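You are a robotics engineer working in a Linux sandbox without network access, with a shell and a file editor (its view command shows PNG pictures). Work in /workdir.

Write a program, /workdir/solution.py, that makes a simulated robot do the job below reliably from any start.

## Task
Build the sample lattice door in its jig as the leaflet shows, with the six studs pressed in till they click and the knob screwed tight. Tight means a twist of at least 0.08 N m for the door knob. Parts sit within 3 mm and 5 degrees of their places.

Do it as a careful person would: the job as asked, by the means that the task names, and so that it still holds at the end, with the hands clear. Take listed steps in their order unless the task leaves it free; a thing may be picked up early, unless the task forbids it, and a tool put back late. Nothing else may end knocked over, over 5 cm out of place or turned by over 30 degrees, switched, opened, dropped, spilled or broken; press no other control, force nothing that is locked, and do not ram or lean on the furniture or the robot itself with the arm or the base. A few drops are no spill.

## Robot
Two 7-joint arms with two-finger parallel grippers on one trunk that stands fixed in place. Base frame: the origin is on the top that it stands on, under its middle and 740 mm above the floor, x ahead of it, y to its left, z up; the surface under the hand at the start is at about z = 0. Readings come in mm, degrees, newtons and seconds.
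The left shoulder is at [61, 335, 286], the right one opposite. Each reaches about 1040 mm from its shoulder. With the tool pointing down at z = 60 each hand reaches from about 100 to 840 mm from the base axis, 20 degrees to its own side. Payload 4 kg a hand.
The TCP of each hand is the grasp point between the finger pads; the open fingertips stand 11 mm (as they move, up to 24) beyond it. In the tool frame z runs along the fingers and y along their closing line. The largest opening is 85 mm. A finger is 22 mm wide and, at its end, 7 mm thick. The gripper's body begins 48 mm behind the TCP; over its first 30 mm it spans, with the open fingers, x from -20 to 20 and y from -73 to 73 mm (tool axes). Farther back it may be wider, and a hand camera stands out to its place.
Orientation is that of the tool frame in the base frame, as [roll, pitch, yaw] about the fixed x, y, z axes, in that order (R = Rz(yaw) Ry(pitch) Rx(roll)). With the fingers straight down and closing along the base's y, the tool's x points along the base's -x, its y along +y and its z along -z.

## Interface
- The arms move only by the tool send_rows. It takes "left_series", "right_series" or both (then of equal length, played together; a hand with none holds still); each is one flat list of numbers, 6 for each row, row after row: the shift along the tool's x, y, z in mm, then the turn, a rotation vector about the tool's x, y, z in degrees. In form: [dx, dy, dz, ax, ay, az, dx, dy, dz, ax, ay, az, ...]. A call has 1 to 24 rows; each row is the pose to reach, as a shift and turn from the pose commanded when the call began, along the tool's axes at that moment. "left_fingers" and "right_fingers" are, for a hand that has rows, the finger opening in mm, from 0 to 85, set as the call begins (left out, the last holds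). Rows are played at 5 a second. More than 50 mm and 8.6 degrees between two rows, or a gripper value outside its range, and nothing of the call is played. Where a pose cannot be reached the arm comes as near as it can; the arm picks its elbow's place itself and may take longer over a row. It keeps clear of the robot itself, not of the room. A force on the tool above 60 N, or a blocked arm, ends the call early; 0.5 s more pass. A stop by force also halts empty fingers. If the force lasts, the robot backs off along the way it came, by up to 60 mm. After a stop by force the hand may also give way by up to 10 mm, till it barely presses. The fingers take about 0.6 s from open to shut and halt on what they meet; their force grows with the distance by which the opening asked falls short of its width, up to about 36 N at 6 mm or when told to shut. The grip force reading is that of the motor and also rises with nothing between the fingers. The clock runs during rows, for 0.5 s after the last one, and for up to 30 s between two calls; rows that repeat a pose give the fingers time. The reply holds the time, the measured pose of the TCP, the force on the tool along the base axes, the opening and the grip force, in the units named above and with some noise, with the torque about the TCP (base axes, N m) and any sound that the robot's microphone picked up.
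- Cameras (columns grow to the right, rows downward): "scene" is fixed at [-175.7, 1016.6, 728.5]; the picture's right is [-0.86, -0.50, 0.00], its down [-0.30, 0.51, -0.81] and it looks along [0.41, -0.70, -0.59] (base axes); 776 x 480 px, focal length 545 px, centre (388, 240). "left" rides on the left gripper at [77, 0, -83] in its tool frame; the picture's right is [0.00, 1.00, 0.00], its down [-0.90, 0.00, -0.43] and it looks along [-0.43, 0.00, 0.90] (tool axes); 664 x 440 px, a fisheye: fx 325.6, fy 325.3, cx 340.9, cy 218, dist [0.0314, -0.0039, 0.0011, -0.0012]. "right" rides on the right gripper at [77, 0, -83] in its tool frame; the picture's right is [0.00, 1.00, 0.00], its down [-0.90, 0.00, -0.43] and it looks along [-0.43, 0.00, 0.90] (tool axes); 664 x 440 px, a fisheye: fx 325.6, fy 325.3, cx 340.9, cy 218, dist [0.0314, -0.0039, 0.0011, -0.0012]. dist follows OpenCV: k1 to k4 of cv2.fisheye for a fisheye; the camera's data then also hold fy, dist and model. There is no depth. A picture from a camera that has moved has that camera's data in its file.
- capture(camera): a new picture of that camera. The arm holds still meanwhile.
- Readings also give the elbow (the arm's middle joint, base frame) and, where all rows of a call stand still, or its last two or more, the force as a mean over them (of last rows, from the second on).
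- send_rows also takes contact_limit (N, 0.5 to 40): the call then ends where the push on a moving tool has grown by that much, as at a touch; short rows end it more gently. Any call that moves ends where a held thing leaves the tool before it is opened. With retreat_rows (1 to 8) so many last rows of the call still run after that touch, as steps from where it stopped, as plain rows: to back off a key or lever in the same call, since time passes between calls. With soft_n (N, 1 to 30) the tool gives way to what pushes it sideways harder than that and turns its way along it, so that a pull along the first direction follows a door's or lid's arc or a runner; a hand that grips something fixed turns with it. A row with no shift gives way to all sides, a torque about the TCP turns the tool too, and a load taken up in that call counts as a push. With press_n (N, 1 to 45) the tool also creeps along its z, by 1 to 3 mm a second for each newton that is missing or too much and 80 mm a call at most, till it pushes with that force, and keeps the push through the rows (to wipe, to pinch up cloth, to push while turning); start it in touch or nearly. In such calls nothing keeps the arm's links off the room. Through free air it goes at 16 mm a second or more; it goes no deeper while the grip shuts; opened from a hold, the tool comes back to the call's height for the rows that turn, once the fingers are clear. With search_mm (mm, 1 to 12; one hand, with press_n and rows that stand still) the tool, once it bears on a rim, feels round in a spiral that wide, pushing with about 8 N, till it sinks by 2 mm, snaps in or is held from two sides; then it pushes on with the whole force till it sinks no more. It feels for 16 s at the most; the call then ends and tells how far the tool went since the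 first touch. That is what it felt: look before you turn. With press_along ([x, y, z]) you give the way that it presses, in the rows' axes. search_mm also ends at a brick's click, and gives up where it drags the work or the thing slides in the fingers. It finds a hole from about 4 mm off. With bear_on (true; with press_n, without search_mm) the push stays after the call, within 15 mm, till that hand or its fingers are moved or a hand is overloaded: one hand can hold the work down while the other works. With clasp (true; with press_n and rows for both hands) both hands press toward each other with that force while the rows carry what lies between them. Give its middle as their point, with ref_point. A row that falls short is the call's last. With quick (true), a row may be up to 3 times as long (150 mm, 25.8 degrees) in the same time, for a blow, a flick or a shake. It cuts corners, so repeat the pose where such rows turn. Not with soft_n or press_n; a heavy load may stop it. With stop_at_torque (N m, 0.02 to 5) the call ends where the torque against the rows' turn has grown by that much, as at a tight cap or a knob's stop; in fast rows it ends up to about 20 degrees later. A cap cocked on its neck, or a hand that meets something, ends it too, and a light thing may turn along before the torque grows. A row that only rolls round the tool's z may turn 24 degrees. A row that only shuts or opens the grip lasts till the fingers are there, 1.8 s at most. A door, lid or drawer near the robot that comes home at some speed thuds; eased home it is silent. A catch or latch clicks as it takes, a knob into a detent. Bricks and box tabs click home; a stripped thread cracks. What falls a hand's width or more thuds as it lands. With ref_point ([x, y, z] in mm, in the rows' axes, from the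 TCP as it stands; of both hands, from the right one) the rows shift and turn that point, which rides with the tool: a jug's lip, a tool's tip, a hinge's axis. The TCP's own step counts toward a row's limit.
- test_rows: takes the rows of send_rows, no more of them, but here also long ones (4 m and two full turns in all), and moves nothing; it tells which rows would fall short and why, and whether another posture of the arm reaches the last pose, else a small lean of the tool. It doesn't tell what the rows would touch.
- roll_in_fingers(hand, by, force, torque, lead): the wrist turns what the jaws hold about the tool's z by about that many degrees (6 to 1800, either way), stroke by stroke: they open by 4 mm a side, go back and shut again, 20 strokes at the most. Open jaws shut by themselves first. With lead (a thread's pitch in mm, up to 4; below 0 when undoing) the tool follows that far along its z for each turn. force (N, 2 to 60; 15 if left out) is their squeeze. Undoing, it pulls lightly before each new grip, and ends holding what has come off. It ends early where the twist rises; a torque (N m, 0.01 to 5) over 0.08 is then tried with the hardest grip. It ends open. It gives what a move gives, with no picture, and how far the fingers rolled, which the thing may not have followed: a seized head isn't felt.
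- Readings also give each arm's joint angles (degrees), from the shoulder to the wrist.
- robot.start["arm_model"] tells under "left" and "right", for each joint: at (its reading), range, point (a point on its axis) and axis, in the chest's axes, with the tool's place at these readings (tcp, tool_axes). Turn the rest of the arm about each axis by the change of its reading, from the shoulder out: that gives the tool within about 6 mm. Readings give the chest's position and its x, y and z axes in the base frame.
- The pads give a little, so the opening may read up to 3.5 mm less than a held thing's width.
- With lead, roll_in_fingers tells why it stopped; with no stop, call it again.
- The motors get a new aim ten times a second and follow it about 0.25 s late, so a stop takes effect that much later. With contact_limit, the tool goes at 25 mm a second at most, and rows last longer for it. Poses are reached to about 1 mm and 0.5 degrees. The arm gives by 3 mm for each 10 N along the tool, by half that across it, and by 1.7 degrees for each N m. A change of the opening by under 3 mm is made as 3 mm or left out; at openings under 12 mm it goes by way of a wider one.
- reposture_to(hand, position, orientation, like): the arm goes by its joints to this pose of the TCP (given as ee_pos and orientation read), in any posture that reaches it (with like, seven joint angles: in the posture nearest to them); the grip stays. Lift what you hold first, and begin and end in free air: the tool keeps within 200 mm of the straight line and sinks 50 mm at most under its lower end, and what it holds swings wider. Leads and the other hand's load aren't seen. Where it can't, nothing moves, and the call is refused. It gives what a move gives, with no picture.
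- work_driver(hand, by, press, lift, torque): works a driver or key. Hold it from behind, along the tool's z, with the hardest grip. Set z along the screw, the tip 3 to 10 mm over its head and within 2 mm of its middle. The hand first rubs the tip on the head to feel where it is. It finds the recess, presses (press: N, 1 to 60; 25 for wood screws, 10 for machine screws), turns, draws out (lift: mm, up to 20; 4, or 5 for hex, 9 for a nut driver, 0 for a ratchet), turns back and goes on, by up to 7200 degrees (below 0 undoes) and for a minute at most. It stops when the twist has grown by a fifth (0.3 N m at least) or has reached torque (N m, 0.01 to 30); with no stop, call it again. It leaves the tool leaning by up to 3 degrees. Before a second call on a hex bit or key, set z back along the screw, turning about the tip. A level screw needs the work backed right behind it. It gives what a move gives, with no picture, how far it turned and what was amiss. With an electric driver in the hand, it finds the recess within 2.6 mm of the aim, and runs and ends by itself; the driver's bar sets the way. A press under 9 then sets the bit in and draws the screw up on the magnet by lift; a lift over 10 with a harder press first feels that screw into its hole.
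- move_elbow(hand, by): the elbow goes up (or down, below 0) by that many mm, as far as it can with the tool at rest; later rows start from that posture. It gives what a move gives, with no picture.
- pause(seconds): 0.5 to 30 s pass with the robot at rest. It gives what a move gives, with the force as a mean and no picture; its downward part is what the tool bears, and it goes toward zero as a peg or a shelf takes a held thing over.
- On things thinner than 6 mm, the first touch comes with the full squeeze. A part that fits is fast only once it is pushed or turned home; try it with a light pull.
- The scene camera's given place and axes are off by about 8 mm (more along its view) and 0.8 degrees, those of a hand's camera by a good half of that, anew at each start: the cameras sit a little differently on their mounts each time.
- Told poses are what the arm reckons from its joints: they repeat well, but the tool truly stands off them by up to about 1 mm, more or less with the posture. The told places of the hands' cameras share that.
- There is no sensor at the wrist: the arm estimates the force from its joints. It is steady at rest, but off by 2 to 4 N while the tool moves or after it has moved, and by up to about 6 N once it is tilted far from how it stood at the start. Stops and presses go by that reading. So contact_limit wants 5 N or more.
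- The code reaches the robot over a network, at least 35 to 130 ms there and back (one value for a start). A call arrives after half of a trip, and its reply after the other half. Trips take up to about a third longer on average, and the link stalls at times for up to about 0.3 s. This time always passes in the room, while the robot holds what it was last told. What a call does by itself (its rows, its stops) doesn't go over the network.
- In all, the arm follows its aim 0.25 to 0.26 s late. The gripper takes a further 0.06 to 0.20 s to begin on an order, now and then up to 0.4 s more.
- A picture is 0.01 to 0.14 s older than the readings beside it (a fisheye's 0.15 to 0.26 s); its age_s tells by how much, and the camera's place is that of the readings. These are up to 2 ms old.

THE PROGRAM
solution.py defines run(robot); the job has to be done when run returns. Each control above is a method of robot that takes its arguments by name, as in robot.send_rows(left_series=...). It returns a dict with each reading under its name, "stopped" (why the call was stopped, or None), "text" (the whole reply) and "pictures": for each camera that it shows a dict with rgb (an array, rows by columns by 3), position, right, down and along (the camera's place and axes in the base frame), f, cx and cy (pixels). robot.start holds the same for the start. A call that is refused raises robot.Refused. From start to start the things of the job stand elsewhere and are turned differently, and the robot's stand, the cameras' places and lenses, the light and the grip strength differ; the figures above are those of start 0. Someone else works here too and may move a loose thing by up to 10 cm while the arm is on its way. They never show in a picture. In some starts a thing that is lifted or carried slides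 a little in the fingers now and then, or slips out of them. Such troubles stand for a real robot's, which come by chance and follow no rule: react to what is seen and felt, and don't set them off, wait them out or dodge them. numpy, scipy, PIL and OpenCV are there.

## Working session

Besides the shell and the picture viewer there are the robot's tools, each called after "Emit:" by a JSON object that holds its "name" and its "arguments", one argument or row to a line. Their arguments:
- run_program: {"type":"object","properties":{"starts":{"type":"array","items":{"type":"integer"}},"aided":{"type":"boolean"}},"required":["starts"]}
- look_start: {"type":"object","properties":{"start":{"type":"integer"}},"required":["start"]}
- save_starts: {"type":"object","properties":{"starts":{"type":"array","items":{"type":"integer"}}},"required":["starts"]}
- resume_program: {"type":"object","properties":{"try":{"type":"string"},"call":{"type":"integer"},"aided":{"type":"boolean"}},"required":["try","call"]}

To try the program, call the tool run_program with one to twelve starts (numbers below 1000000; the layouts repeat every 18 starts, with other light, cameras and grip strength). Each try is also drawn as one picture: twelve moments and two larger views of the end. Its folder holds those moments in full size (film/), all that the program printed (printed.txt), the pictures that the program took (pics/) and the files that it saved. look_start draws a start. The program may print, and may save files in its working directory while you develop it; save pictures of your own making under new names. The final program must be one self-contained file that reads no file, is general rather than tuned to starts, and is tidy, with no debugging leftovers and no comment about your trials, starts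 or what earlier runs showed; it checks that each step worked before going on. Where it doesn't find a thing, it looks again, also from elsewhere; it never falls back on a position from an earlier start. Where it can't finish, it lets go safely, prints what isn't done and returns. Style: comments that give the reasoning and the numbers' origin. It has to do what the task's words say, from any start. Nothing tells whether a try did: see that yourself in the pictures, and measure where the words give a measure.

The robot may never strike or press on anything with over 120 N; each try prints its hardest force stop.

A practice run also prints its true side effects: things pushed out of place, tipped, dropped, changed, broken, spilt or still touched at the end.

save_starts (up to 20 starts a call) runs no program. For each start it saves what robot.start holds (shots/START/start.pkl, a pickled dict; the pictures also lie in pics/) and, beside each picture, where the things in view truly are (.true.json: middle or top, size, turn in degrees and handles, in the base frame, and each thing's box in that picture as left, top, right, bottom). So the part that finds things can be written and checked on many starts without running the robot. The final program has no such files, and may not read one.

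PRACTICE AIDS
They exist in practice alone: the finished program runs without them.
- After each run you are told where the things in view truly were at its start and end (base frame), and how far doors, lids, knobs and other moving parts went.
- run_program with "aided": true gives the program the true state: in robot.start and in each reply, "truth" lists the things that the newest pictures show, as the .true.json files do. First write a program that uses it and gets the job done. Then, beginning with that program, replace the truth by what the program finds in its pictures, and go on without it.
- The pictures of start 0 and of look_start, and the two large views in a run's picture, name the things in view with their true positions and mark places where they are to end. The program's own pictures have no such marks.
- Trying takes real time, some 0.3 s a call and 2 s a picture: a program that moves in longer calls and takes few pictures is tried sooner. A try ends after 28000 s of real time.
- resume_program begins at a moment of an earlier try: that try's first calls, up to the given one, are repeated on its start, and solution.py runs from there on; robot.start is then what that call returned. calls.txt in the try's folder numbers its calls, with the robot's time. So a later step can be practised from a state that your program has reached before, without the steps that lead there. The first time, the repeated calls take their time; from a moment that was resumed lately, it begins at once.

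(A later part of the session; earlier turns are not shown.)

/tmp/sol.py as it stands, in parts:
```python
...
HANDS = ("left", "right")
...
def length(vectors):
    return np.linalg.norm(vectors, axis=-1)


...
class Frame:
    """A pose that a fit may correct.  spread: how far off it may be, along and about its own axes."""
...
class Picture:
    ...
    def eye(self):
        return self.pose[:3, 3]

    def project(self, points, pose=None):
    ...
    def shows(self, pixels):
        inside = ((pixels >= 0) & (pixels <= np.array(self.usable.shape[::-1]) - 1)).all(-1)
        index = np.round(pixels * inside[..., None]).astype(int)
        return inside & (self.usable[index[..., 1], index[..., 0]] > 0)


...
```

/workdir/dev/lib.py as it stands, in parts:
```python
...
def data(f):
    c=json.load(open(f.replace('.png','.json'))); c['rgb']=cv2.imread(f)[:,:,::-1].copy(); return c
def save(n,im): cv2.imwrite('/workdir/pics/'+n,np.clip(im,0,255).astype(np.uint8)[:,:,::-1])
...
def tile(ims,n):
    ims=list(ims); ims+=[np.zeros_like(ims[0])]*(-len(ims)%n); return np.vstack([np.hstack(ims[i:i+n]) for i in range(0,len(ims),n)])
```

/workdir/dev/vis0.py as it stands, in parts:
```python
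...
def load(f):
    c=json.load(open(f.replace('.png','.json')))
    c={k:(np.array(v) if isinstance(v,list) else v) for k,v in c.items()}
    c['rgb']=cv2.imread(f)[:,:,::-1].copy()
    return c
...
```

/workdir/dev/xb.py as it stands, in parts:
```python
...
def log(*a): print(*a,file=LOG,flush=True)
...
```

```bash
cd /workdir; cat dev/x3.py dev/x4.py; cat lay.py; ls runs/007_start0/pics | head -50; ls shots/0 shots/0/pics; python3 -c "
import json
t=json.load(open('shots/0/pics/000_scene.true.json'))
print(json.dumps(t)[:1500])"
```

```text
PARK={'left':flat(300,500,30,200)@DOWN,'right':flat(300,-450,-30,200)@DOWN}
def stud(b,h,x,y,yaw,X,Y,t=18,offs=(),azs=None):
    Lf=flat(x,y,yaw); G=at(-5+22*math.cos(math.radians(t)),0,1.3)@DOWN@ry(-t)@at(-11,0,-25); T=Lf@G
    H=inv(at(z=7)@ry(90))@G; hole=JIG@at(X,Y,20)
    q=max(ik2(h,up(T,70)),key=lambda q:-abs(q[4]))
    b.line(h,up(b.aim[h],max(0,130-b.aim[h][2,3]))); jswing(b,h,up(T,70),q,fingers=24); b.line(h,up(T,22),hold=1); settle(b,h,up(T,22)); b.r.capture(camera=h)
    b.line(h,T,step=5,hold=1,contact_limit=6); b.show(h,'at stud',T); b.grip(h,0); b.show(h,'shut',T); b.line(h,up(T,90),step=25); b.show(h,'lift')
    q0=joints(b,h); c=[]
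    for az in azs or range(0,360,10):
        P=hole@rz(az)@at(z=16+4)@H; W=P[:3,3]-L3*P[:3,2]
        if W[0]>520 or P[0,2]<-.5: continue
        for q in ik2(h,P):
            if margin(q)>20: c.append((np.abs(q-q0).max(),az,q))
    _,az,q=min(c,key=lambda c:c[0]); P=hole@rz(az)@at(z=16)@H
    jswing(b,h,up(P,50),q); b.line(h,up(P,4),step=15,hold=1); settle(b,h,up(P,4)); b.show(h,'hover az %d'%az,P); b.r.capture(camera=h)
    for off in list(offs)+[(0,0)]:
        Q=at(*off)@P; b.line(h,up(Q,3),hold=1); settle(b,h,up(Q,3)); b.line(h,up(Q,-9),step=2,contact_limit=5); b.show(h,'off %s'%(off,),P)
        if b.told(h)[2,3]>P[2,3]-5:
            b.play(h,[b.aim[h]]*2,press_n=6,search_mm=3,press_along=[float(v) for v in -b.aim[h][2,:3]]); b.show(h,'   s',P)
        b.r.capture(camera=h)
        if off!=(0,0): b.line(h,up(b.aim[h],13),step=5)
    b.grip(h,24); b.show(h,'open',P); b.line(h,up(P,30),hold=1); b.r.capture(camera=h); b.line(h,up(P,70))
    T=hole@at(z=12+25)@rz(yaw_to(h,hole)+89.96)@DOWN
    jswing(b,h,up(T,50),ik(h,T),fingers=0); b.line(h,up(T,20),hold=1); settle(b,h,up(T,20)); b.r.capture(camera=h)
    b.line(h,up(T,-3),step=3,contact_limit=5); b.show(h,'touch',T)
    for f in (10,20,30,45):
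        b.play(h,[b.aim[h]]*6,press_n=f); b.show(h,'press %d'%f,T)
    b.line(h,up(b.aim[h],70),step=20,hold=1); b.aim[h]=b.told(h); b.r.capture(camera=h)
def yaw_to(h,T): return math.degrees(math.atan2(T[1,3]-SH[h][1],T[0,3]-SH[h][0]))
def run(robot):
    b=Arms(robot)
    R=flat(400,-10,90,290)@DOWN@ry(95); jswing(b,'right',R,ik2('right',R)[0] if margin(ik2('right',R)[0])>margin(ik2('right',R)[1]) else ik2('right',R)[1])
    for yaw,w in ((0,30),(-90,30),(-90,85)):
        b.swing('left',flat(400,170,yaw,200)@DOWN,fingers=w,hold=3); robot.capture(camera='right'); log(b.told('left').tolist())
    b.swing('left',PARK['left'])
    jswing(b,'right',PARK['right'],ik('right',PARK['right']))
    stud(b,'left',472.45,433.62,-98.15,-45,71,offs=((1,0),(0,-2)))
    stud(b,'left',443.1,150.6,-24,-156,-71,offs=((-1,1),))
    b.swing('left',PARK['left'])
POSE['lb2']=(503.5,-410.3,-43); POSE['kick']=(444.96,509.2,86.39)
PARK={'left':flat(300,500,30,200)@DOWN,'right':flat(300,-450,-30,200)@DOWN}
def dither(b,h,amp,yaw,n=24,press=6):
    C=b.aim[h]; P=[]
    for i in range(n):
        r=amp*min(1,(i+3)/12)*(i<n-2); a=i*2*math.pi/7
        P.append(C@flat(r*math.cos(a),r*math.sin(a),yaw*r/amp*math.sin(i*2*math.pi/4.5)))
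    b.play(h,P,press_n=press)
def pick(b,h,name,G,w,H=70):
    T=flat(*POSE[name])@G
    b.line(h,up(b.aim[h],max(0,110-b.aim[h][2,3])))
    b.swing(h,up(T,H),fingers=w+12); b.line(h,up(T,22),hold=1); settle(b,h,up(T,22)); b.r.capture(camera=h); b.line(h,T,step=8,hold=1); b.show(h,name+' at',T)
    b.grip(h,0); b.line(h,up(T,H),step=25); b.show(h,'lift')
def place(b,h,P,G,w,offs,depth,H=45):
    P=JIG@P; T=P@G
    b.swing(h,up(T,H)); b.line(h,up(T,depth+4),step=20,hold=1); settle(b,h,up(T,depth+4)); b.r.capture(camera=h)
    for off in offs+[(0,0,0)]:
        T=P@flat(*off)@G
        b.line(h,up(T,depth+3),hold=1); settle(b,h,up(T,depth+3)); b.line(h,up(T,-2),step=2,contact_limit=5); b.show(h,'off %s'%(off,),P@G)
        if b.told(h)[2,3]>T[2,3]+1:
            dither(b,h,2.5,.6); b.show(h,'   d',P@G)
        if off!=(0,0,0): b.line(h,up(b.aim[h],depth+4),step=6); b.aim[h]=b.told(h)
    b.grip(h,w+6); b.line(h,up(P@G,50),hold=1); b.r.capture(camera=h)
def g(z,yaw): return at(z=z)@rz(yaw)@DOWN
def run(robot):
    b=Arms(robot); h='left'
    pick(b,h,'kick',g(36.6,-90),28); place(b,h,at(-156,0,0),g(36.6,-90),28,[],10)
    t=b.now['clock']; q=joints(b,h); b.now=robot.move_elbow(hand=h,by=300.); log(q,joints(b,h),b.now['clock']-t); b.show(h,'elbow')
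    G=at(0,0,3)@rz(180)@DOWN@ry(0)@at(z=-25)
    POSE['mu']=POSE['mu']; G=at(0,0,3)@DOWN@at(z=-25)
    b.swing(h,PARK[h]); h='right'
    pick(b,h,'mu',g(28,180),16); place(b,h,at(-100.5,0,10),g(28,180),16,[(1,1,1)],10)
    pick(b,h,'p1',g(32.5,0),30); place(b,h,at(-100.5,-32.5,10)@rz(180),g(32.5,0),30,[(1,1,1)],10)
    pick(b,h,'p2',g(32.5,0),30); place(b,h,at(-100.5,32.5,10)@rz(180),g(32.5,0),30,[],10)
    pick(b,h,'lb',g(27.5,180),10); place(b,h,at(55.5,20,10),g(27.5,180),10,[(1,0,0),(-1,1,.5)],10)
    pick(b,h,'lb2',g(27.5,0),10); place(b,h,at(55.5,-20,10)@rz(180),g(27.5,0),10,[],10)
    pick(b,h,'sb1',g(27.5,-90),10); place(b,h,at(55.5,0,10)@rz(180),g(27.5,-90),10,[(1,0,0),(-1,1,.5)],12)
    POSE['k']=(260.6,-494.8,-40); G=g(16+24.6,0)
    pick(b,h,'k',G,24); P=JIG@at(-6,-73.8,20); T=P@rz(90+60)@G
    b.swing(h,up(T,45)); b.line(h,up(T,16),hold=1); settle(b,h,up(T,16)); b.r.capture(camera=h)
    b.line(h,up(T,0),step=2,contact_limit=5); b.show(h,'on pin',T); b.r.capture(camera=h)
    b.play(h,[b.aim[h]]*4,press_n=5); b.show(h,'pressed',T)
    for k in range(2):
        b.play(h,[b.aim[h]@rz(15*(i+1)) for i in range(4)],press_n=5); b.show(h,'turned',T)
    for k in range(5):
        b.now=robot.roll_in_fingers(hand=h,by=360.,force=15.,torque=0.12,lead=1.5); b.aim[h]=b.told(h); b.show(h,'roll',T); log(b.now['text'][-500:].split('chest')[-1],joints(b,h)); b.r.capture(camera=h)
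import json,pickle,glob,numpy as np
for s in range(18):
    d=pickle.load(open(f'shots/{s}/start.pkl','rb'))
    print('== start',s,d['left_ee_pos'],d['left_orientation'],d['right_ee_pos'],d['right_orientation'],d['chest position'], d['pictures']['scene']['position'],d['pictures']['scene']['along'])
    seen={}
    for f in glob.glob(f'shots/{s}/pics/*.true.json'):
        for t in json.load(open(f))['things']:
            seen[(t['name'],tuple(t['centre']))]=t
    for k,t in sorted(seen.items()):
        print('   ',t['name'],t['centre'],t['size'],t['yaw'],t['tilt'],t['foot_top_z'],{a:b for a,b in t.items() if a not in('name','centre','size','yaw','tilt','foot_top_z','box')} or '')
000_left.json
000_left.png
000_right.json
000_right.png
000_scene.json
000_scene.png
005_left.json
005_left.png
006_right.json
006_right.png
008_left.json
008_left.png
009_right.json
009_right.png
011_left.json
011_left.png
012_right.json
012_right.png
015_left.json
015_left.png
016_right.json
016_right.png
018_left.json
018_left.png
019_right.json
019_right.png
021_left.json
021_left.png
022_right.json
022_right.png
025_left.json
025_left.png
026_right.json
026_right.png
028_left.json
028_left.png
029_right.json
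029_right.png
031_left.json
031_left.png
032_right.json
032_right.png
035_left.json
035_left.png
036_right.json
036_right.png
shots/0:
pics
start.pkl

shots/0/pics:
000_left.json
000_left.png
000_left.true.json
000_right.json
000_right.png
000_right.true.json
000_scene.json
000_scene.png
000_scene.true.json
{"time_s": 0.0, "things": [{"name": "hinge stile", "centre": [567.0, 529.0, 11.0], "size": [340.0, 32.0, 22.0], "yaw": 92.0, "tilt": 0, "foot_top_z": [0.0, 22.0], "box": [119, 253, 257, 362]}, {"name": "lock stile", "centre": [479.0, -62.0, 16.0], "size": [340.0, 28.0, 31.0], "yaw": -87.0, "tilt": 0, "foot_top_z": [0.0, 31.0], "box": [350, 156, 419, 218]}, {"name": "kick rail", "centre": [290.0, 428.0, 10.0], "size": [33.0, 170.0, 20.0], "yaw": 102.0, "tilt": 0, "foot_top_z": [0.0, 20.0], "box": [297, 300, 385, 334]}, {"name": "lock rail", "centre": [492.0, 288.0, 10.0], "size": [33.0, 170.0, 20.0], "yaw": -178.0, "tilt": 0, "foot_top_z": [0.0, 20.0], "box": [273, 225, 329, 272]}, {"name": "head rail", "centre": [305.0, 360.0, 10.0], "size": [28.0, 170.0, 20.0], "yaw": -90.0, "tilt": 0, "foot_top_z": [0.0, 20.0], "box": [315, 274, 394, 314]}, {"name": "muntin", "centre": [165.0, 596.0, 6.0], "size": [96.0, 16.0, 12.0], "yaw": 102.0, "tilt": 0, "foot_top_z": [0.0, 12.0], "box": [327, 385, 360, 440]}, {"name": "raised panel", "centre": [179.0, -261.0, 9.0], "size": [82.0, 48.0, 17.0], "yaw": 50.0, "tilt": 0, "foot_top_z": [0.0, 17.0], "box": [514, 172, 538, 186]}, {"name": "long lattice bar", "centre": [404.0, -170.0, 6.0], "size": [186.0, 10.0, 12.0], "yaw": 108.0, "tilt": 0, "foot_top_z": [0.0, 12.0], "box": [422, 157, 437, 191]}, {"name": "raised panel", "centre": [169.0, -371.0, 9.0], "size": [82.0, 48.0, 17.0], "yaw": 179.0, "tilt": 0, "foot_top_z": [0.0, 17.0], "box":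 [52
```

View /workdir/start0/pics/000_scene.png

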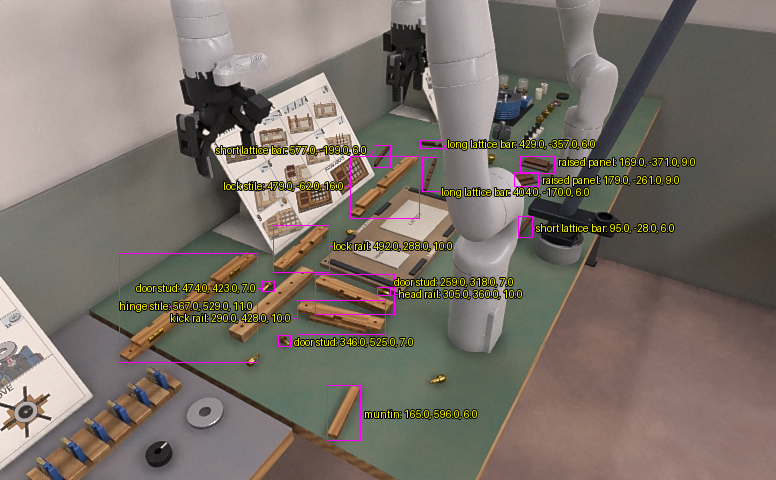

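```bash
cd /workdir; python3 - <<'E'
import pickle,json,glob,numpy as np
for s in range(18):
    d=pickle.load(open(f'shots/{s}/start.pkl','rb'))
    r=lambda v:[round(x) for x in v]
    print(s,r(d['left_ee_pos']),r(d['left_orientation']),r(d['right_ee_pos']),r(d['right_orientation']),r(d['pictures']['scene']['position']),np.round(d['pictures']['scene']['along'],2).tolist(),round(d['pictures']['scene']['f']),r(d['left_joint angles']),r(d['right_joint angles']))
print(d.keys()); print(d['pictures']['left'].keys())
E
cd dev; python3 - <<'E'
from lib import *
fs=sorted(glob.glob('../runs/007_start0/pics/*_*.png'))
fs=[f for f in fs if 'scene' not in f]
save('a.png',tile([cv2.resize(data(f)['rgb'],None,fx=.55,fy=.55,interpolation=cv2.INTER_AREA) for f in fs[:20]],5))
E
```

```text
0 [429, 499, 343] [180, 0, 180] [376, 15, 305] [180, 0, 180] [-176, 1017, 728] [0.41, -0.7, -0.59] 545 [10, 15, 47, 86, -11, 83, -143] [46, 22, -1, 79, 0, 79, 132]
1 [208, 782, 292] [180, 0, -180] [372, 54, 337] [-180, 0, 180] [24, -9, 1115] [0.17, 0.25, -0.95] 447 [-50, 26, 35, 80, -14, 79, -95] [54, 25, 6, 68, -3, 86, 131]
2 [406, 478, 303] [-180, 0, -180] [375, 30, 259] [180, 0, -180] [-286, 1304, 1400] [0.29, -0.61, -0.74] 659 [20, 13, 54, 97, -11, 75, -144] [48, 25, -2, 83, 1, 72, 131]
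3 [452, 83, 309] [-180, 0, -180] [451, -305, 269] [180, 0, 180] [-633, 1132, 1174] [0.47, -0.66, -0.59] 659 [18, 23, -22, 78, 9, 80, 140] [-47, 42, -89, 97, 42, 84, 133]
4 [474, 268, 305] [-180, 0, -180] [455, -69, 273] [-180, 0, -180] [-228, 1347, 1299] [0.26, -0.69, -0.67] 659 [-32, 27, -63, 87, 24, 81, 148] [19, 26, -23, 82, 10, 74, 138]
5 [438, 458, 276] [180, 0, -180] [374, 42, 312] [-180, 0, -180] [-125, 1346, 852] [0.26, -0.64, -0.72] 411 [24, 20, 58, 97, -17, 73, -142] [49, 25, 0, 74, 0, 82, 130]
6 [430, 458, 347] [180, 0, 180] [376, 4, 249] [180, 0, -180] [-56, -364, 931] [0.23, 0.57, -0.79] 533 [26, 15, 60, 88, -13, 84, -145] [44, 23, -3, 88, 1, 69, 132]
7 [468, 590, 271] [180, 0, -180] [376, -5, 274] [180, 0, -180] [8, 8, 1185] [0.19, 0.02, -0.98] 553 [-17, 26, 24, 81, -10, 75, -138] [45, 22, 0, 86, 0, 72, 134]
8 [452, 83, 258] [180, 0, -180] [458, -293, 296] [-180, 0, 180] [20, -74, 1158] [0.1, -0.05, -0.99] 457 [13, 26, -29, 85, 13, 72, 136] [-44, 38, -86, 92, 38, 86, 136]
9 [430, 618, 256] [180, 0, -180] [373, 52, 243] [180, 0, -180] [-111, 864, 978] [0.33, -0.55, -0.77] 486 [-32, 24, 10, 86, -4, 71, -138] [50, 28, 0, 82, 0, 70, 129]
10 [62, 676, 327] [180, 0, 180] [369, 74, 349] [180, 0, -180] [-393, 1166, 1230] [0.39, -0.45, -0.81] 659 [-85, 5, 5, 97, 0, 78, -90] [55, 27, 4, 63, -2, 90, 129]
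11 [477, 570, 271] [180, 0, -180] [373, 51, 329] [180, 0, 180] [-549, 1226, 1387] [0.41, -0.56, -0.73] 659 [-10, 27, 32, 82, -14, 76, -137] [52, 25, 3, 70, -2, 85, 131]
12 [401, 462, 337] [180, 0, -180] [372, 58, 304] [180, 0, -180] [-550, 1238, 1341] [0.5, -0.53, -0.69] 659 [29, 11, 62, 94, -10, 81, -146] [51, 26, 0, 73, 0, 81, 129]
13 [425, 591, 316] [-180, 0, -180] [375, 10, 348] [-180, 0, -180] [-196, 934, 810] [0.4, -0.62, -0.68] 551 [-20, 20, 22, 82, -8, 80, -137] [50, 21, 4, 73, -1, 86, 134]
14 [444, 120, 340] [-180, 0, -180] [452, -303, 343] [180, 0, -180] [-149, 526, 868] [0.46, -0.47, -0.76] 488 [8, 20, -31, 79, 10, 84, 142] [-46, 32, -84, 86, 32, 90, 144]
15 [66, 680, 320] [180, 0, 180] [376, 9, 291] [-180, 0, 180] [-422, 1641, 1315] [0.34, -0.65, -0.68] 659 [-71, 6, 20, 98, -2, 76, -88] [47, 22, 1, 82, 0, 76, 133]
16 [486, 242, 245] [180, 0, -180] [438, -139, 259] [-180, 0, -180] [-51, 136, 1131] [0.32, -0.11, -0.94] 659 [-12, 24, -34, 92, 14, 68, 155] [0, 23, -38, 93, 15, 70, 139]
17 [455, 68, 248] [-180, 0, -180] [411, -356, 295] [180, 0, 180] [-618, -1116, 1301] [0.51, 0.49, -0.7] 659 [20, 27, -21, 84, 10, 70, 138] [114, -41, 77, 103, 40, 88, 138]
dict_keys(['stopped', 'text', 'clock', 'left_ee_pos', 'left_orientation', 'left_force', 'left_moment', 'left_grip_width', 'left_grasp_force', 'left_joint angles', 'left_elbow', 'right_ee_pos', 'right_orientation', 'right_force', 'right_moment', 'right_grip_width', 'right_grasp_force', 'right_joint angles', 'right_elbow', 'chest position', 'chest axes', 'pictures', 'arm_model'])
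dict_keys(['position', 'right', 'down', 'along', 'f', 'cx', 'cy', 'fy', 'dist', 'model', 'age_s', 'rgb'])
```

View /workdir/pics/a.png

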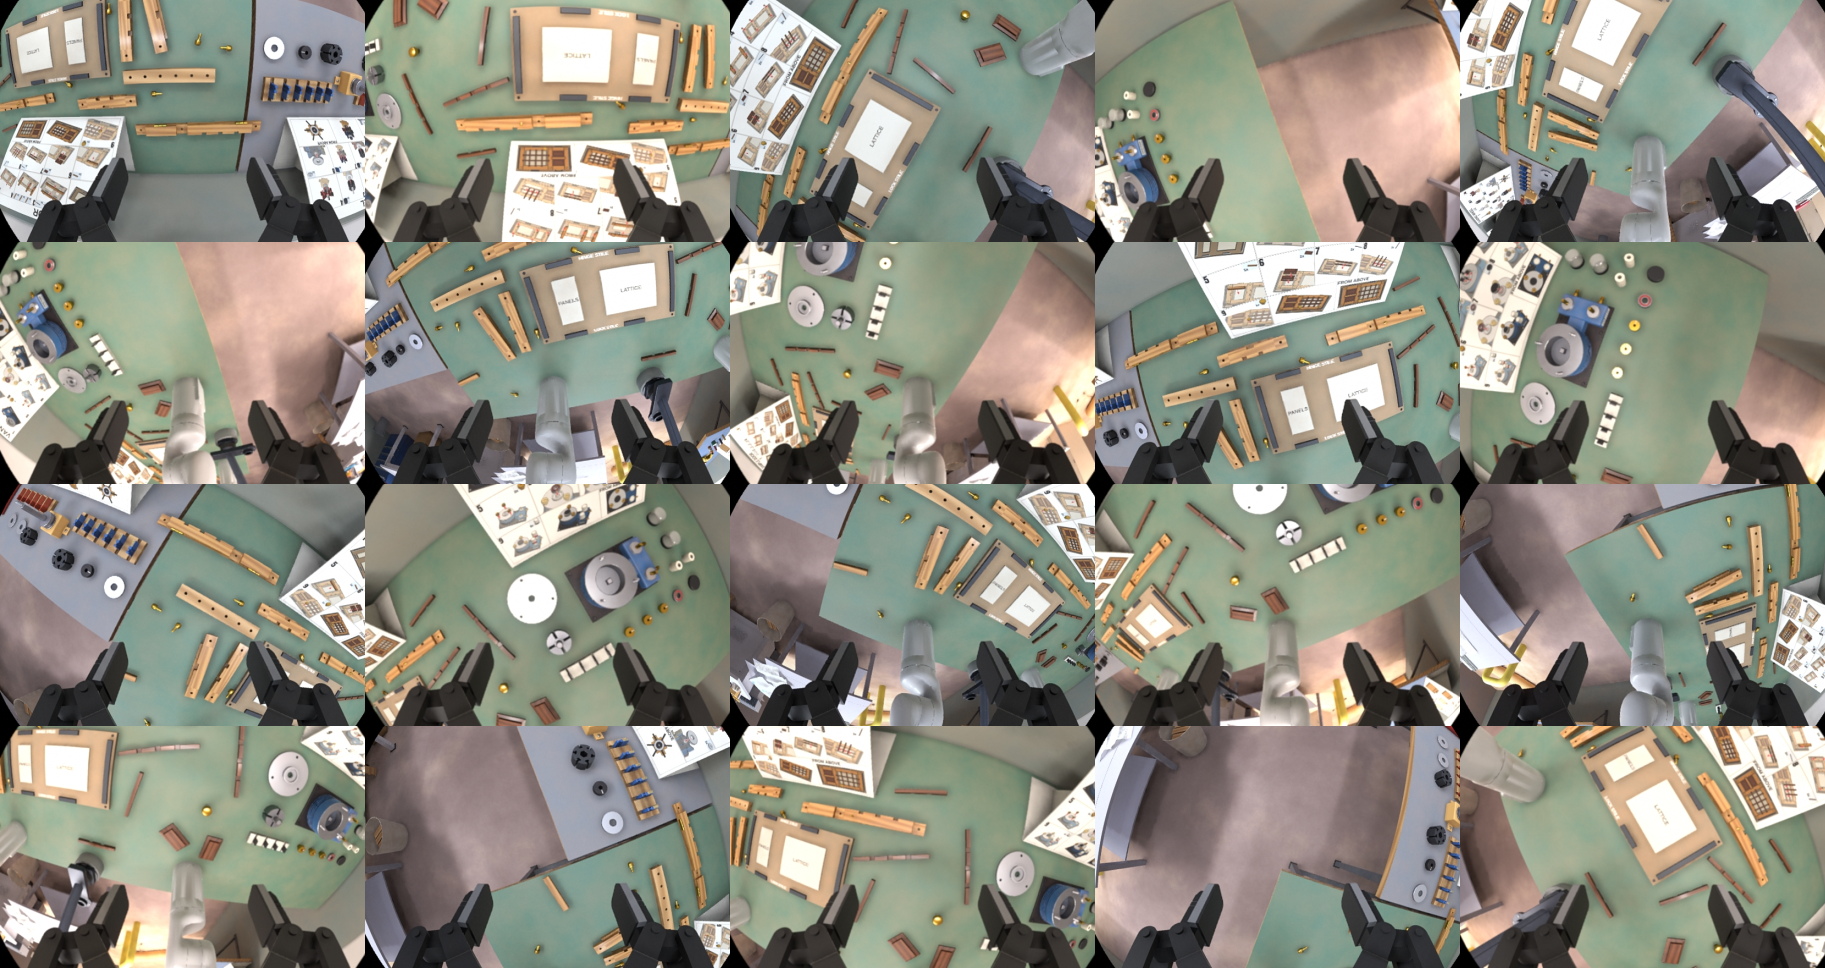

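```bash
cd /workdir; ls -la pics runs/011_start16 | head -70; cat dev/x1.py; ls runs/004_start16/pics/*.png runs/005_start16/pics/*.png | xargs -n1 basename | tr '\n' ' '
```

```text
pics:
total 18184
drwxr-xr-x 2 agent agent    4096 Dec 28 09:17 .
drwxr-xr-x 8 agent agent    4096 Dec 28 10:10 ..
-rw-r--r-- 1 agent agent 2767089 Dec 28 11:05 a.png
-rw-r--r-- 1 agent agent 2845888 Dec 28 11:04 b.png
-rw-r--r-- 1 agent agent 2664032 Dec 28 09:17 c.png
-rw-r--r-- 1 agent agent 3395742 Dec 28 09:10 m0.png
-rw-r--r-- 1 agent agent 3349878 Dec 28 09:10 m1.png
-rw-r--r-- 1 agent agent 3578474 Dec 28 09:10 m2.png

runs/011_start16:
total 1716
drwxr-xr-x  4 agent agent    4096 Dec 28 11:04 .
drwxr-xr-x 15 agent agent    4096 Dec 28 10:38 ..
-rw-r--r--  1 agent agent    8216 Jan  1  1970 calls.txt
drwxr-xr-x  2 agent agent    4096 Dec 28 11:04 film
-rw-r--r--  1 agent agent 1704444 Jan  1  1970 film.png
-rw-r--r--  1 agent agent    6160 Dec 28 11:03 log.txt
drwxr-xr-x  2 agent agent    4096 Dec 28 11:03 pics
-rw-r--r--  1 agent agent       0 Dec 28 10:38 printed.txt
-rw-r--r--  1 agent agent    9504 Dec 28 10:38 solution.py
def run(robot):
    b=Arms(robot)
    b.swing('right',flat(300,-450,-30,200)@DOWN)
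    h='left'; G=at(z=32.6)@DOWN
    pick(b,h,'hs',G,28)
    P=JIG@at(0,71,0)
    b.swing(h,up(P@G,58)); b.line(h,up(P@G,10),step=20,hold=1); b.show(h,'hover'); robot.capture(camera=h)
    for off in ((0,0,0),(1,0,0),(2,0,0),(-1,0,0),(-2,0,0),(0,1,0),(0,2,0),(0,-1,0),(0,-2,0),(0,0,.5),(0,0,-.5),(0,0,1)):
        T=P@flat(*off)@G
        b.line(h,up(T,8),hold=1); b.line(h,up(T,-3),step=2,contact_limit=6); b.show(h,'off %s'%(off,),P@G)
        if b.told(h)[2,3]>T[2,3]+1:
            b.play(h,[b.aim[h]]*8,press_n=10,soft_n=2); b.show(h,'   soft',P@G)
        b.line(h,up(b.aim[h],12),step=6); b.aim[h]=b.told(h)
    T=P@G
    b.line(h,up(T,8),hold=1); robot.capture(camera=h); b.line(h,up(T,-3),step=2,contact_limit=6); b.show(h,'final',T)
    b.grip(h,38); b.show(h,'open',T); b.line(h,up(T,60),hold=1); robot.capture(camera=h)
000_left.png 000_right.png 000_scene.png 003_left.png 006_left.png 008_left.png 010_left.png 013_left.png 015_left.png 017_left.png 020_left.png 022_left.png 024_left.png 027_left.png 029_left.png 031_left.png 033_left.png 036_left.png 038_left.png 042_right.png 044_right.png 046_right.png 048_right.png 051_right.png 053_right.png 055_right.png 000_left.png 000_right.png 000_scene.png 004_left.png 006_left.png 009_left.png 011_left.png 014_left.png 016_left.png 020_left.png 025_left.png 030_left.png 035_left.png 040_left.png 045_left.png 050_left.png 055_left.png 060_left.png 065_left.png 069_left.png 074_left.png 079_left.png 083_left.png 088_right.png 090_right.png 092_right.png 095_right.png 097_right.png 101_right.png 105_right.png 110_right.png 115_right.png 119_right.png 124_right.png 128_right.png 133_right.png 137_right.png 
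```

```bash
cd /workdir/dev; python3 - <<'E'
from lib import *
fs=sorted(glob.glob('../runs/004_start16/pics/*_*.png'))
fs=[f for f in fs if 'scene' not in f]
ims=[]
for f in fs:
    im=cv2.resize(data(f)['rgb'],None,fx=.36,fy=.36,interpolation=cv2.INTER_AREA); cv2.putText(im,f[-13:-4],(2,14),0,.5,(255,0,0),2); ims.append(im)
save('a.png',tile(ims,7))
E
```

```text
(no output)
```

View /workdir/pics/a.png

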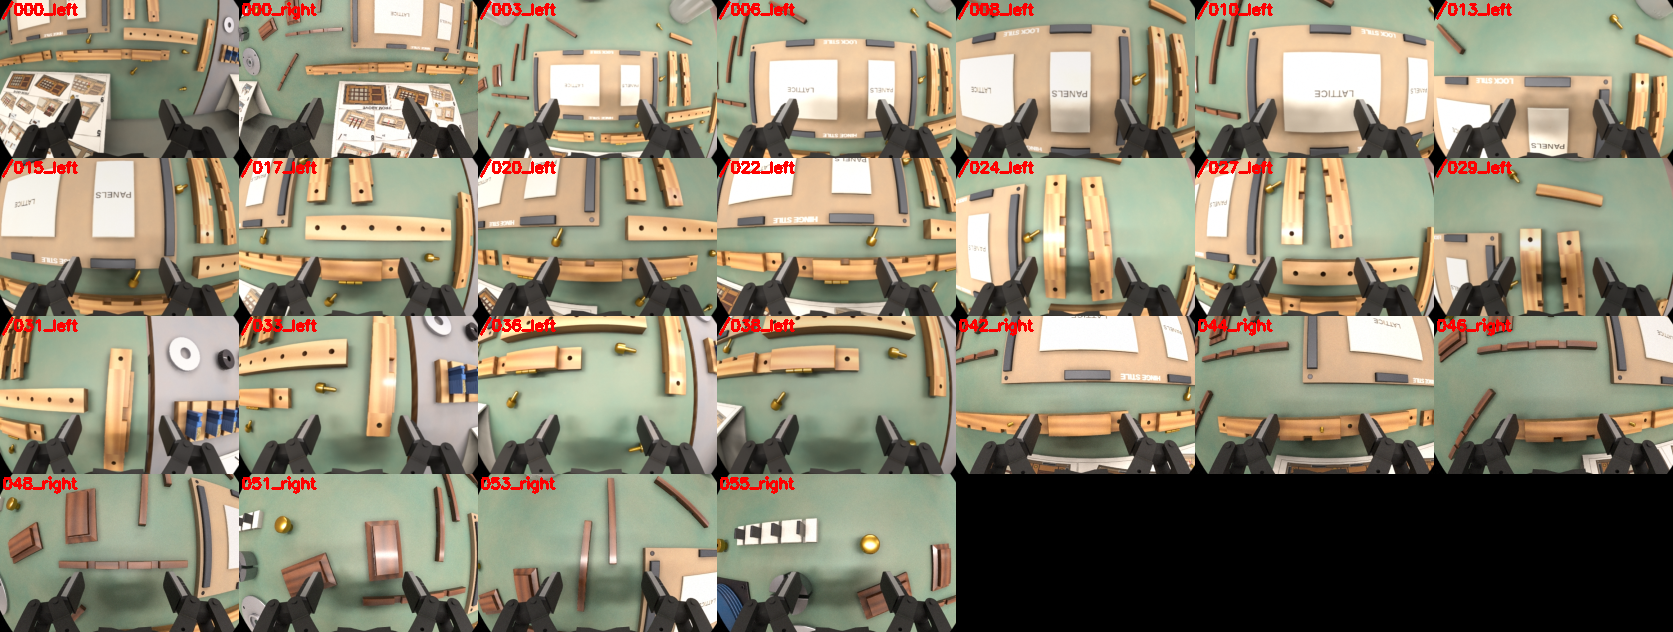

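```bash
cd /workdir/dev; cat > t6.py <<'E'
from lib import *
ims=[];R={}
for s in range(18):
  for h in HANDS:
    f=f'../shots/{s}/pics/000_{h}.png'; p=Picture(data(f),Frame(np.eye(4)),85)
    L=np.log(cv2.GaussianBlur(p.rgb.astype(np.float32),(0,0),.8)+6); u=L[...,0]-L[...,1]; v=L[...,1]-L[...,2]; g=L[...,1]
    ok=p.usable>0; green=(v-u*1.5)
    m=ok&(u<np.percentile(u[ok],15)); ref=np.median(np.dstack([u,v,g])[m],0)
    F=np.dstack([u,v,g])-ref
    R.setdefault('ref',[]).append(ref)
    for t in json.load(open(f.replace('.png','.true.json')))['things']:
        c=np.array(t['centre'],float); c[2]=t['foot_top_z'][1]-2; px=p.project(c)
        if p.shows(px) and length(c-p.eye)<520:
            x,y=np.round(px).astype(int); w=F[y-3:y+4,x-3:x+4].reshape(-1,3); w=w[np.argsort(-(w[:,0]+(w[:,1] if 'stud' in t['name'] or 'knob' in t['name'] else 0)))[:15]]
            R.setdefault(t['name'],[]).append(np.median(w,0))
    ims.append(cv2.resize(p.rgb,None,fx=.42,fy=.42,interpolation=cv2.INTER_AREA))
for k,v in R.items(): print(k,len(v),*np.percentile(v,[5,50,95],axis=0))
save('a.png',tile(ims,6))
E
python3 t6.py
```

```text
ref 36 [-0.21  0.12  4.79] [-0.14  0.17  4.93] [-0.1   0.23  5.13]
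hinge stile 18 [ 0.43  0.21 -0.05] [0.47 0.26 0.07] [0.49 0.32 0.16]
kick rail 9 [ 0.27  0.11 -0.73] [0.44 0.19 0.06] [0.56 0.42 0.19]
lock rail 10 [ 0.29  0.09 -0.17] [0.44 0.17 0.12] [0.49 0.33 0.22]
head rail 10 [0.18 0.11 0.09] [0.41 0.18 0.17] [0.46 0.32 0.29]
door stud 38 [ 0.23  0.28 -0.58] [ 0.33  0.56 -0.16] [0.43 1.   0.14]
lock stile 20 [ 0.42  0.19 -0.17] [0.47 0.24 0.01] [0.49 0.33 0.13]
long lattice bar 32 [ 0.14 -0.05 -0.69] [ 0.45  0.01 -0.45] [ 0.54  0.11 -0.11]
short lattice bar 19 [ 0.26 -0.11 -0.77] [ 0.37 -0.06 -0.12] [0.46 0.1  0.17]
muntin 9 [ 0.29  0.12 -0.77] [0.45 0.2  0.05] [0.51 0.39 0.17]
raised panel 15 [ 0.3  -0.09 -0.42] [ 0.48  0.04 -0.26] [0.56 0.09 0.14]
```

View /workdir/pics/a.png

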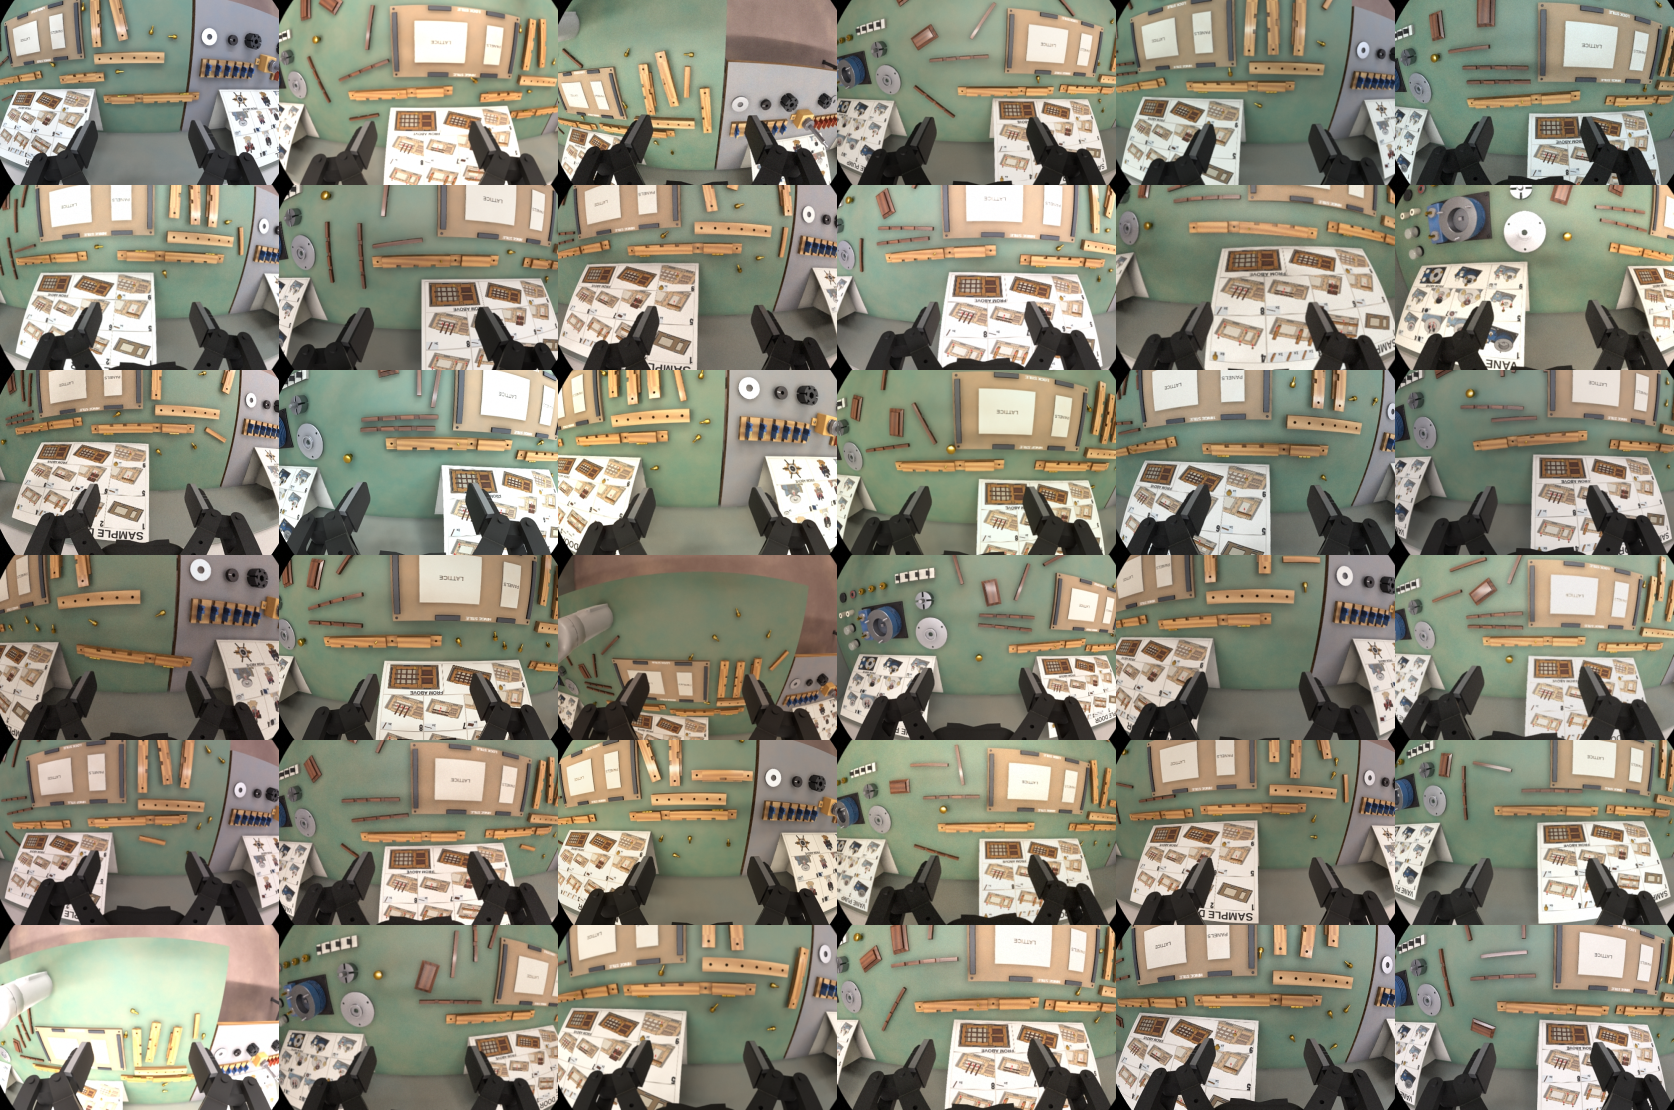

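```bash
cd /workdir/dev; python3 - <<'E'
from lib import *
fs=sorted(glob.glob('../runs/007_start15/pics/*_left.png'))+sorted(glob.glob('../runs/007_start17/pics/*_right.png'))[:4]
save('a.png',tile([cv2.resize(data(f)['rgb'],None,fx=.45,fy=.45,interpolation=cv2.INTER_AREA) for f in fs[:15]],5))
E
cat ex5.py | head -30
```

```text
def both(b,goals,quick=False):
    paths={}
    for n in range(1,25):
        ok=True
        for h,(p,R) in goals.items():
            q0=np.array(b.last[h+'_joint angles']); q1=ik(h,p,R); off=b.cmd[h][0]-fk(h,q0)[0]
            pts=[fk(h,q0+(q1-q0)*i/n) for i in range(1,n+1)]; pts=[(a+off*(1-(i+1)/n),A) for i,(a,A) in enumerate(pts)]; pts[-1]=(p,R)
            k=2 if quick else 1
            ok&=all(np.linalg.norm(a[0]-c[0])<48*k and Rot.from_matrix(a[1].T@c[1]).magnitude()<.147*k for a,c in zip([b.cmd[h]]+pts[:-1],pts))
            paths[h]=pts+pts[-1:]
        if ok: break
    a={}
    for h,pts in paths.items():
        p0,R0=b.cmd[h]; a[h+'_series']=[float(v) for q,Q in pts for v in list(R0.T@(q-p0))+list(np.degrees(Rot.from_matrix(R0.T@Q).as_rotvec()))]; b.cmd[h]=pts[-1]
    b.last=b.r.send_rows(**a,quick=quick)
    for h in goals: b.show(h); print(b.last[h+'_joint angles'])
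def run(robot):
    b=Bot1(robot)
    both(b,{h:(np.array([*b.cmd[h][0][:2],340.]),b.cmd[h][1]) for h in SH} if 0 else {}) if 0 else None
    for h in SH: b.go(h,(*b.cmd[h][0][:2],340.))
    AZ=(-60,-15,30,70,110); tl=[25,-10]
    for i in range(5):
        for t in tl:
            g={}
            for h,az in (('left',AZ[i]),('right',-AZ[4-i])):
                R=tool(az,t); cam=SH[h]*[1,1,0]+Rz(az)@[400,0,430]; g[h]=(cam-R@CAM,R)
            both(b,g,quick=True)
            for h in g: robot.capture(camera=h)
        tl=tl[::-1]
```

View /workdir/pics/a.png

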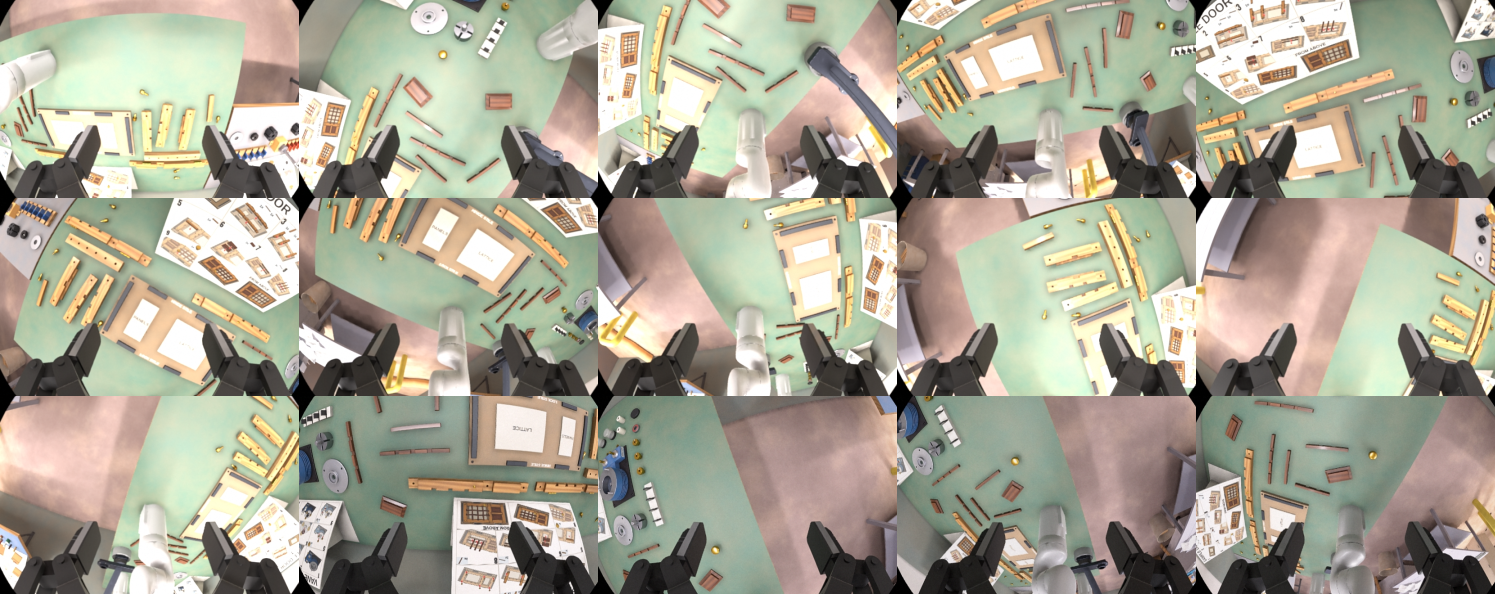

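```bash
cd /workdir/dev; cat > t7.py <<'E'
from lib import *
def tints(p):
    logs=np.log(cv2.GaussianBlur(p.rgb.astype(np.float32),(0,0),.8)+6)
    tint=logs[...,:2]-logs[...,1:]
    lit=(p.usable>0)&(logs[...,1]>3.7)
    green=tint[...,0]-0.3*np.minimum(tint[...,1],.2)
    bench=np.median(tint[lit&(green<np.percentile(green[lit],15))],0)
    tint=tint-bench
    for k in range(2):
        w=(lit&(length(tint)<.1)).astype(np.float32)
        sm=lambda a:cv2.blur(cv2.blur(a,(91,91)),(91,91))
        tint=tint-sm(tint*w[...,None])/(sm(w)[...,None]+.02)
    return tint
ims=[]
for f in ['../shots/15/pics/000_left.png','../shots/6/pics/000_right.png','../shots/17/pics/000_right.png','../runs/004_start16/pics/051_right.png']:
    p=Picture(data(f),Frame(np.eye(4)),85); t=tints(p); u,v=t[...,0],t[...,1]
    a=np.clip((np.hypot(u,.7*v)-.07)/.08,0,1); b=np.clip((u+.5*v-.08)/.15,0,1)
    ims+=[p.rgb,np.dstack([a*255]*3),np.dstack([b*255,b*255*np.clip(v/.25,0,1),b*255*np.clip((v-.35)/.2,0,1)])]
save('a.png',cv2.resize(tile([i.astype(np.uint8) for i in ims],3),None,fx=.7,fy=.7,interpolation=cv2.INTER_AREA))
E
python3 t7.py
```

```text
(no output)
```

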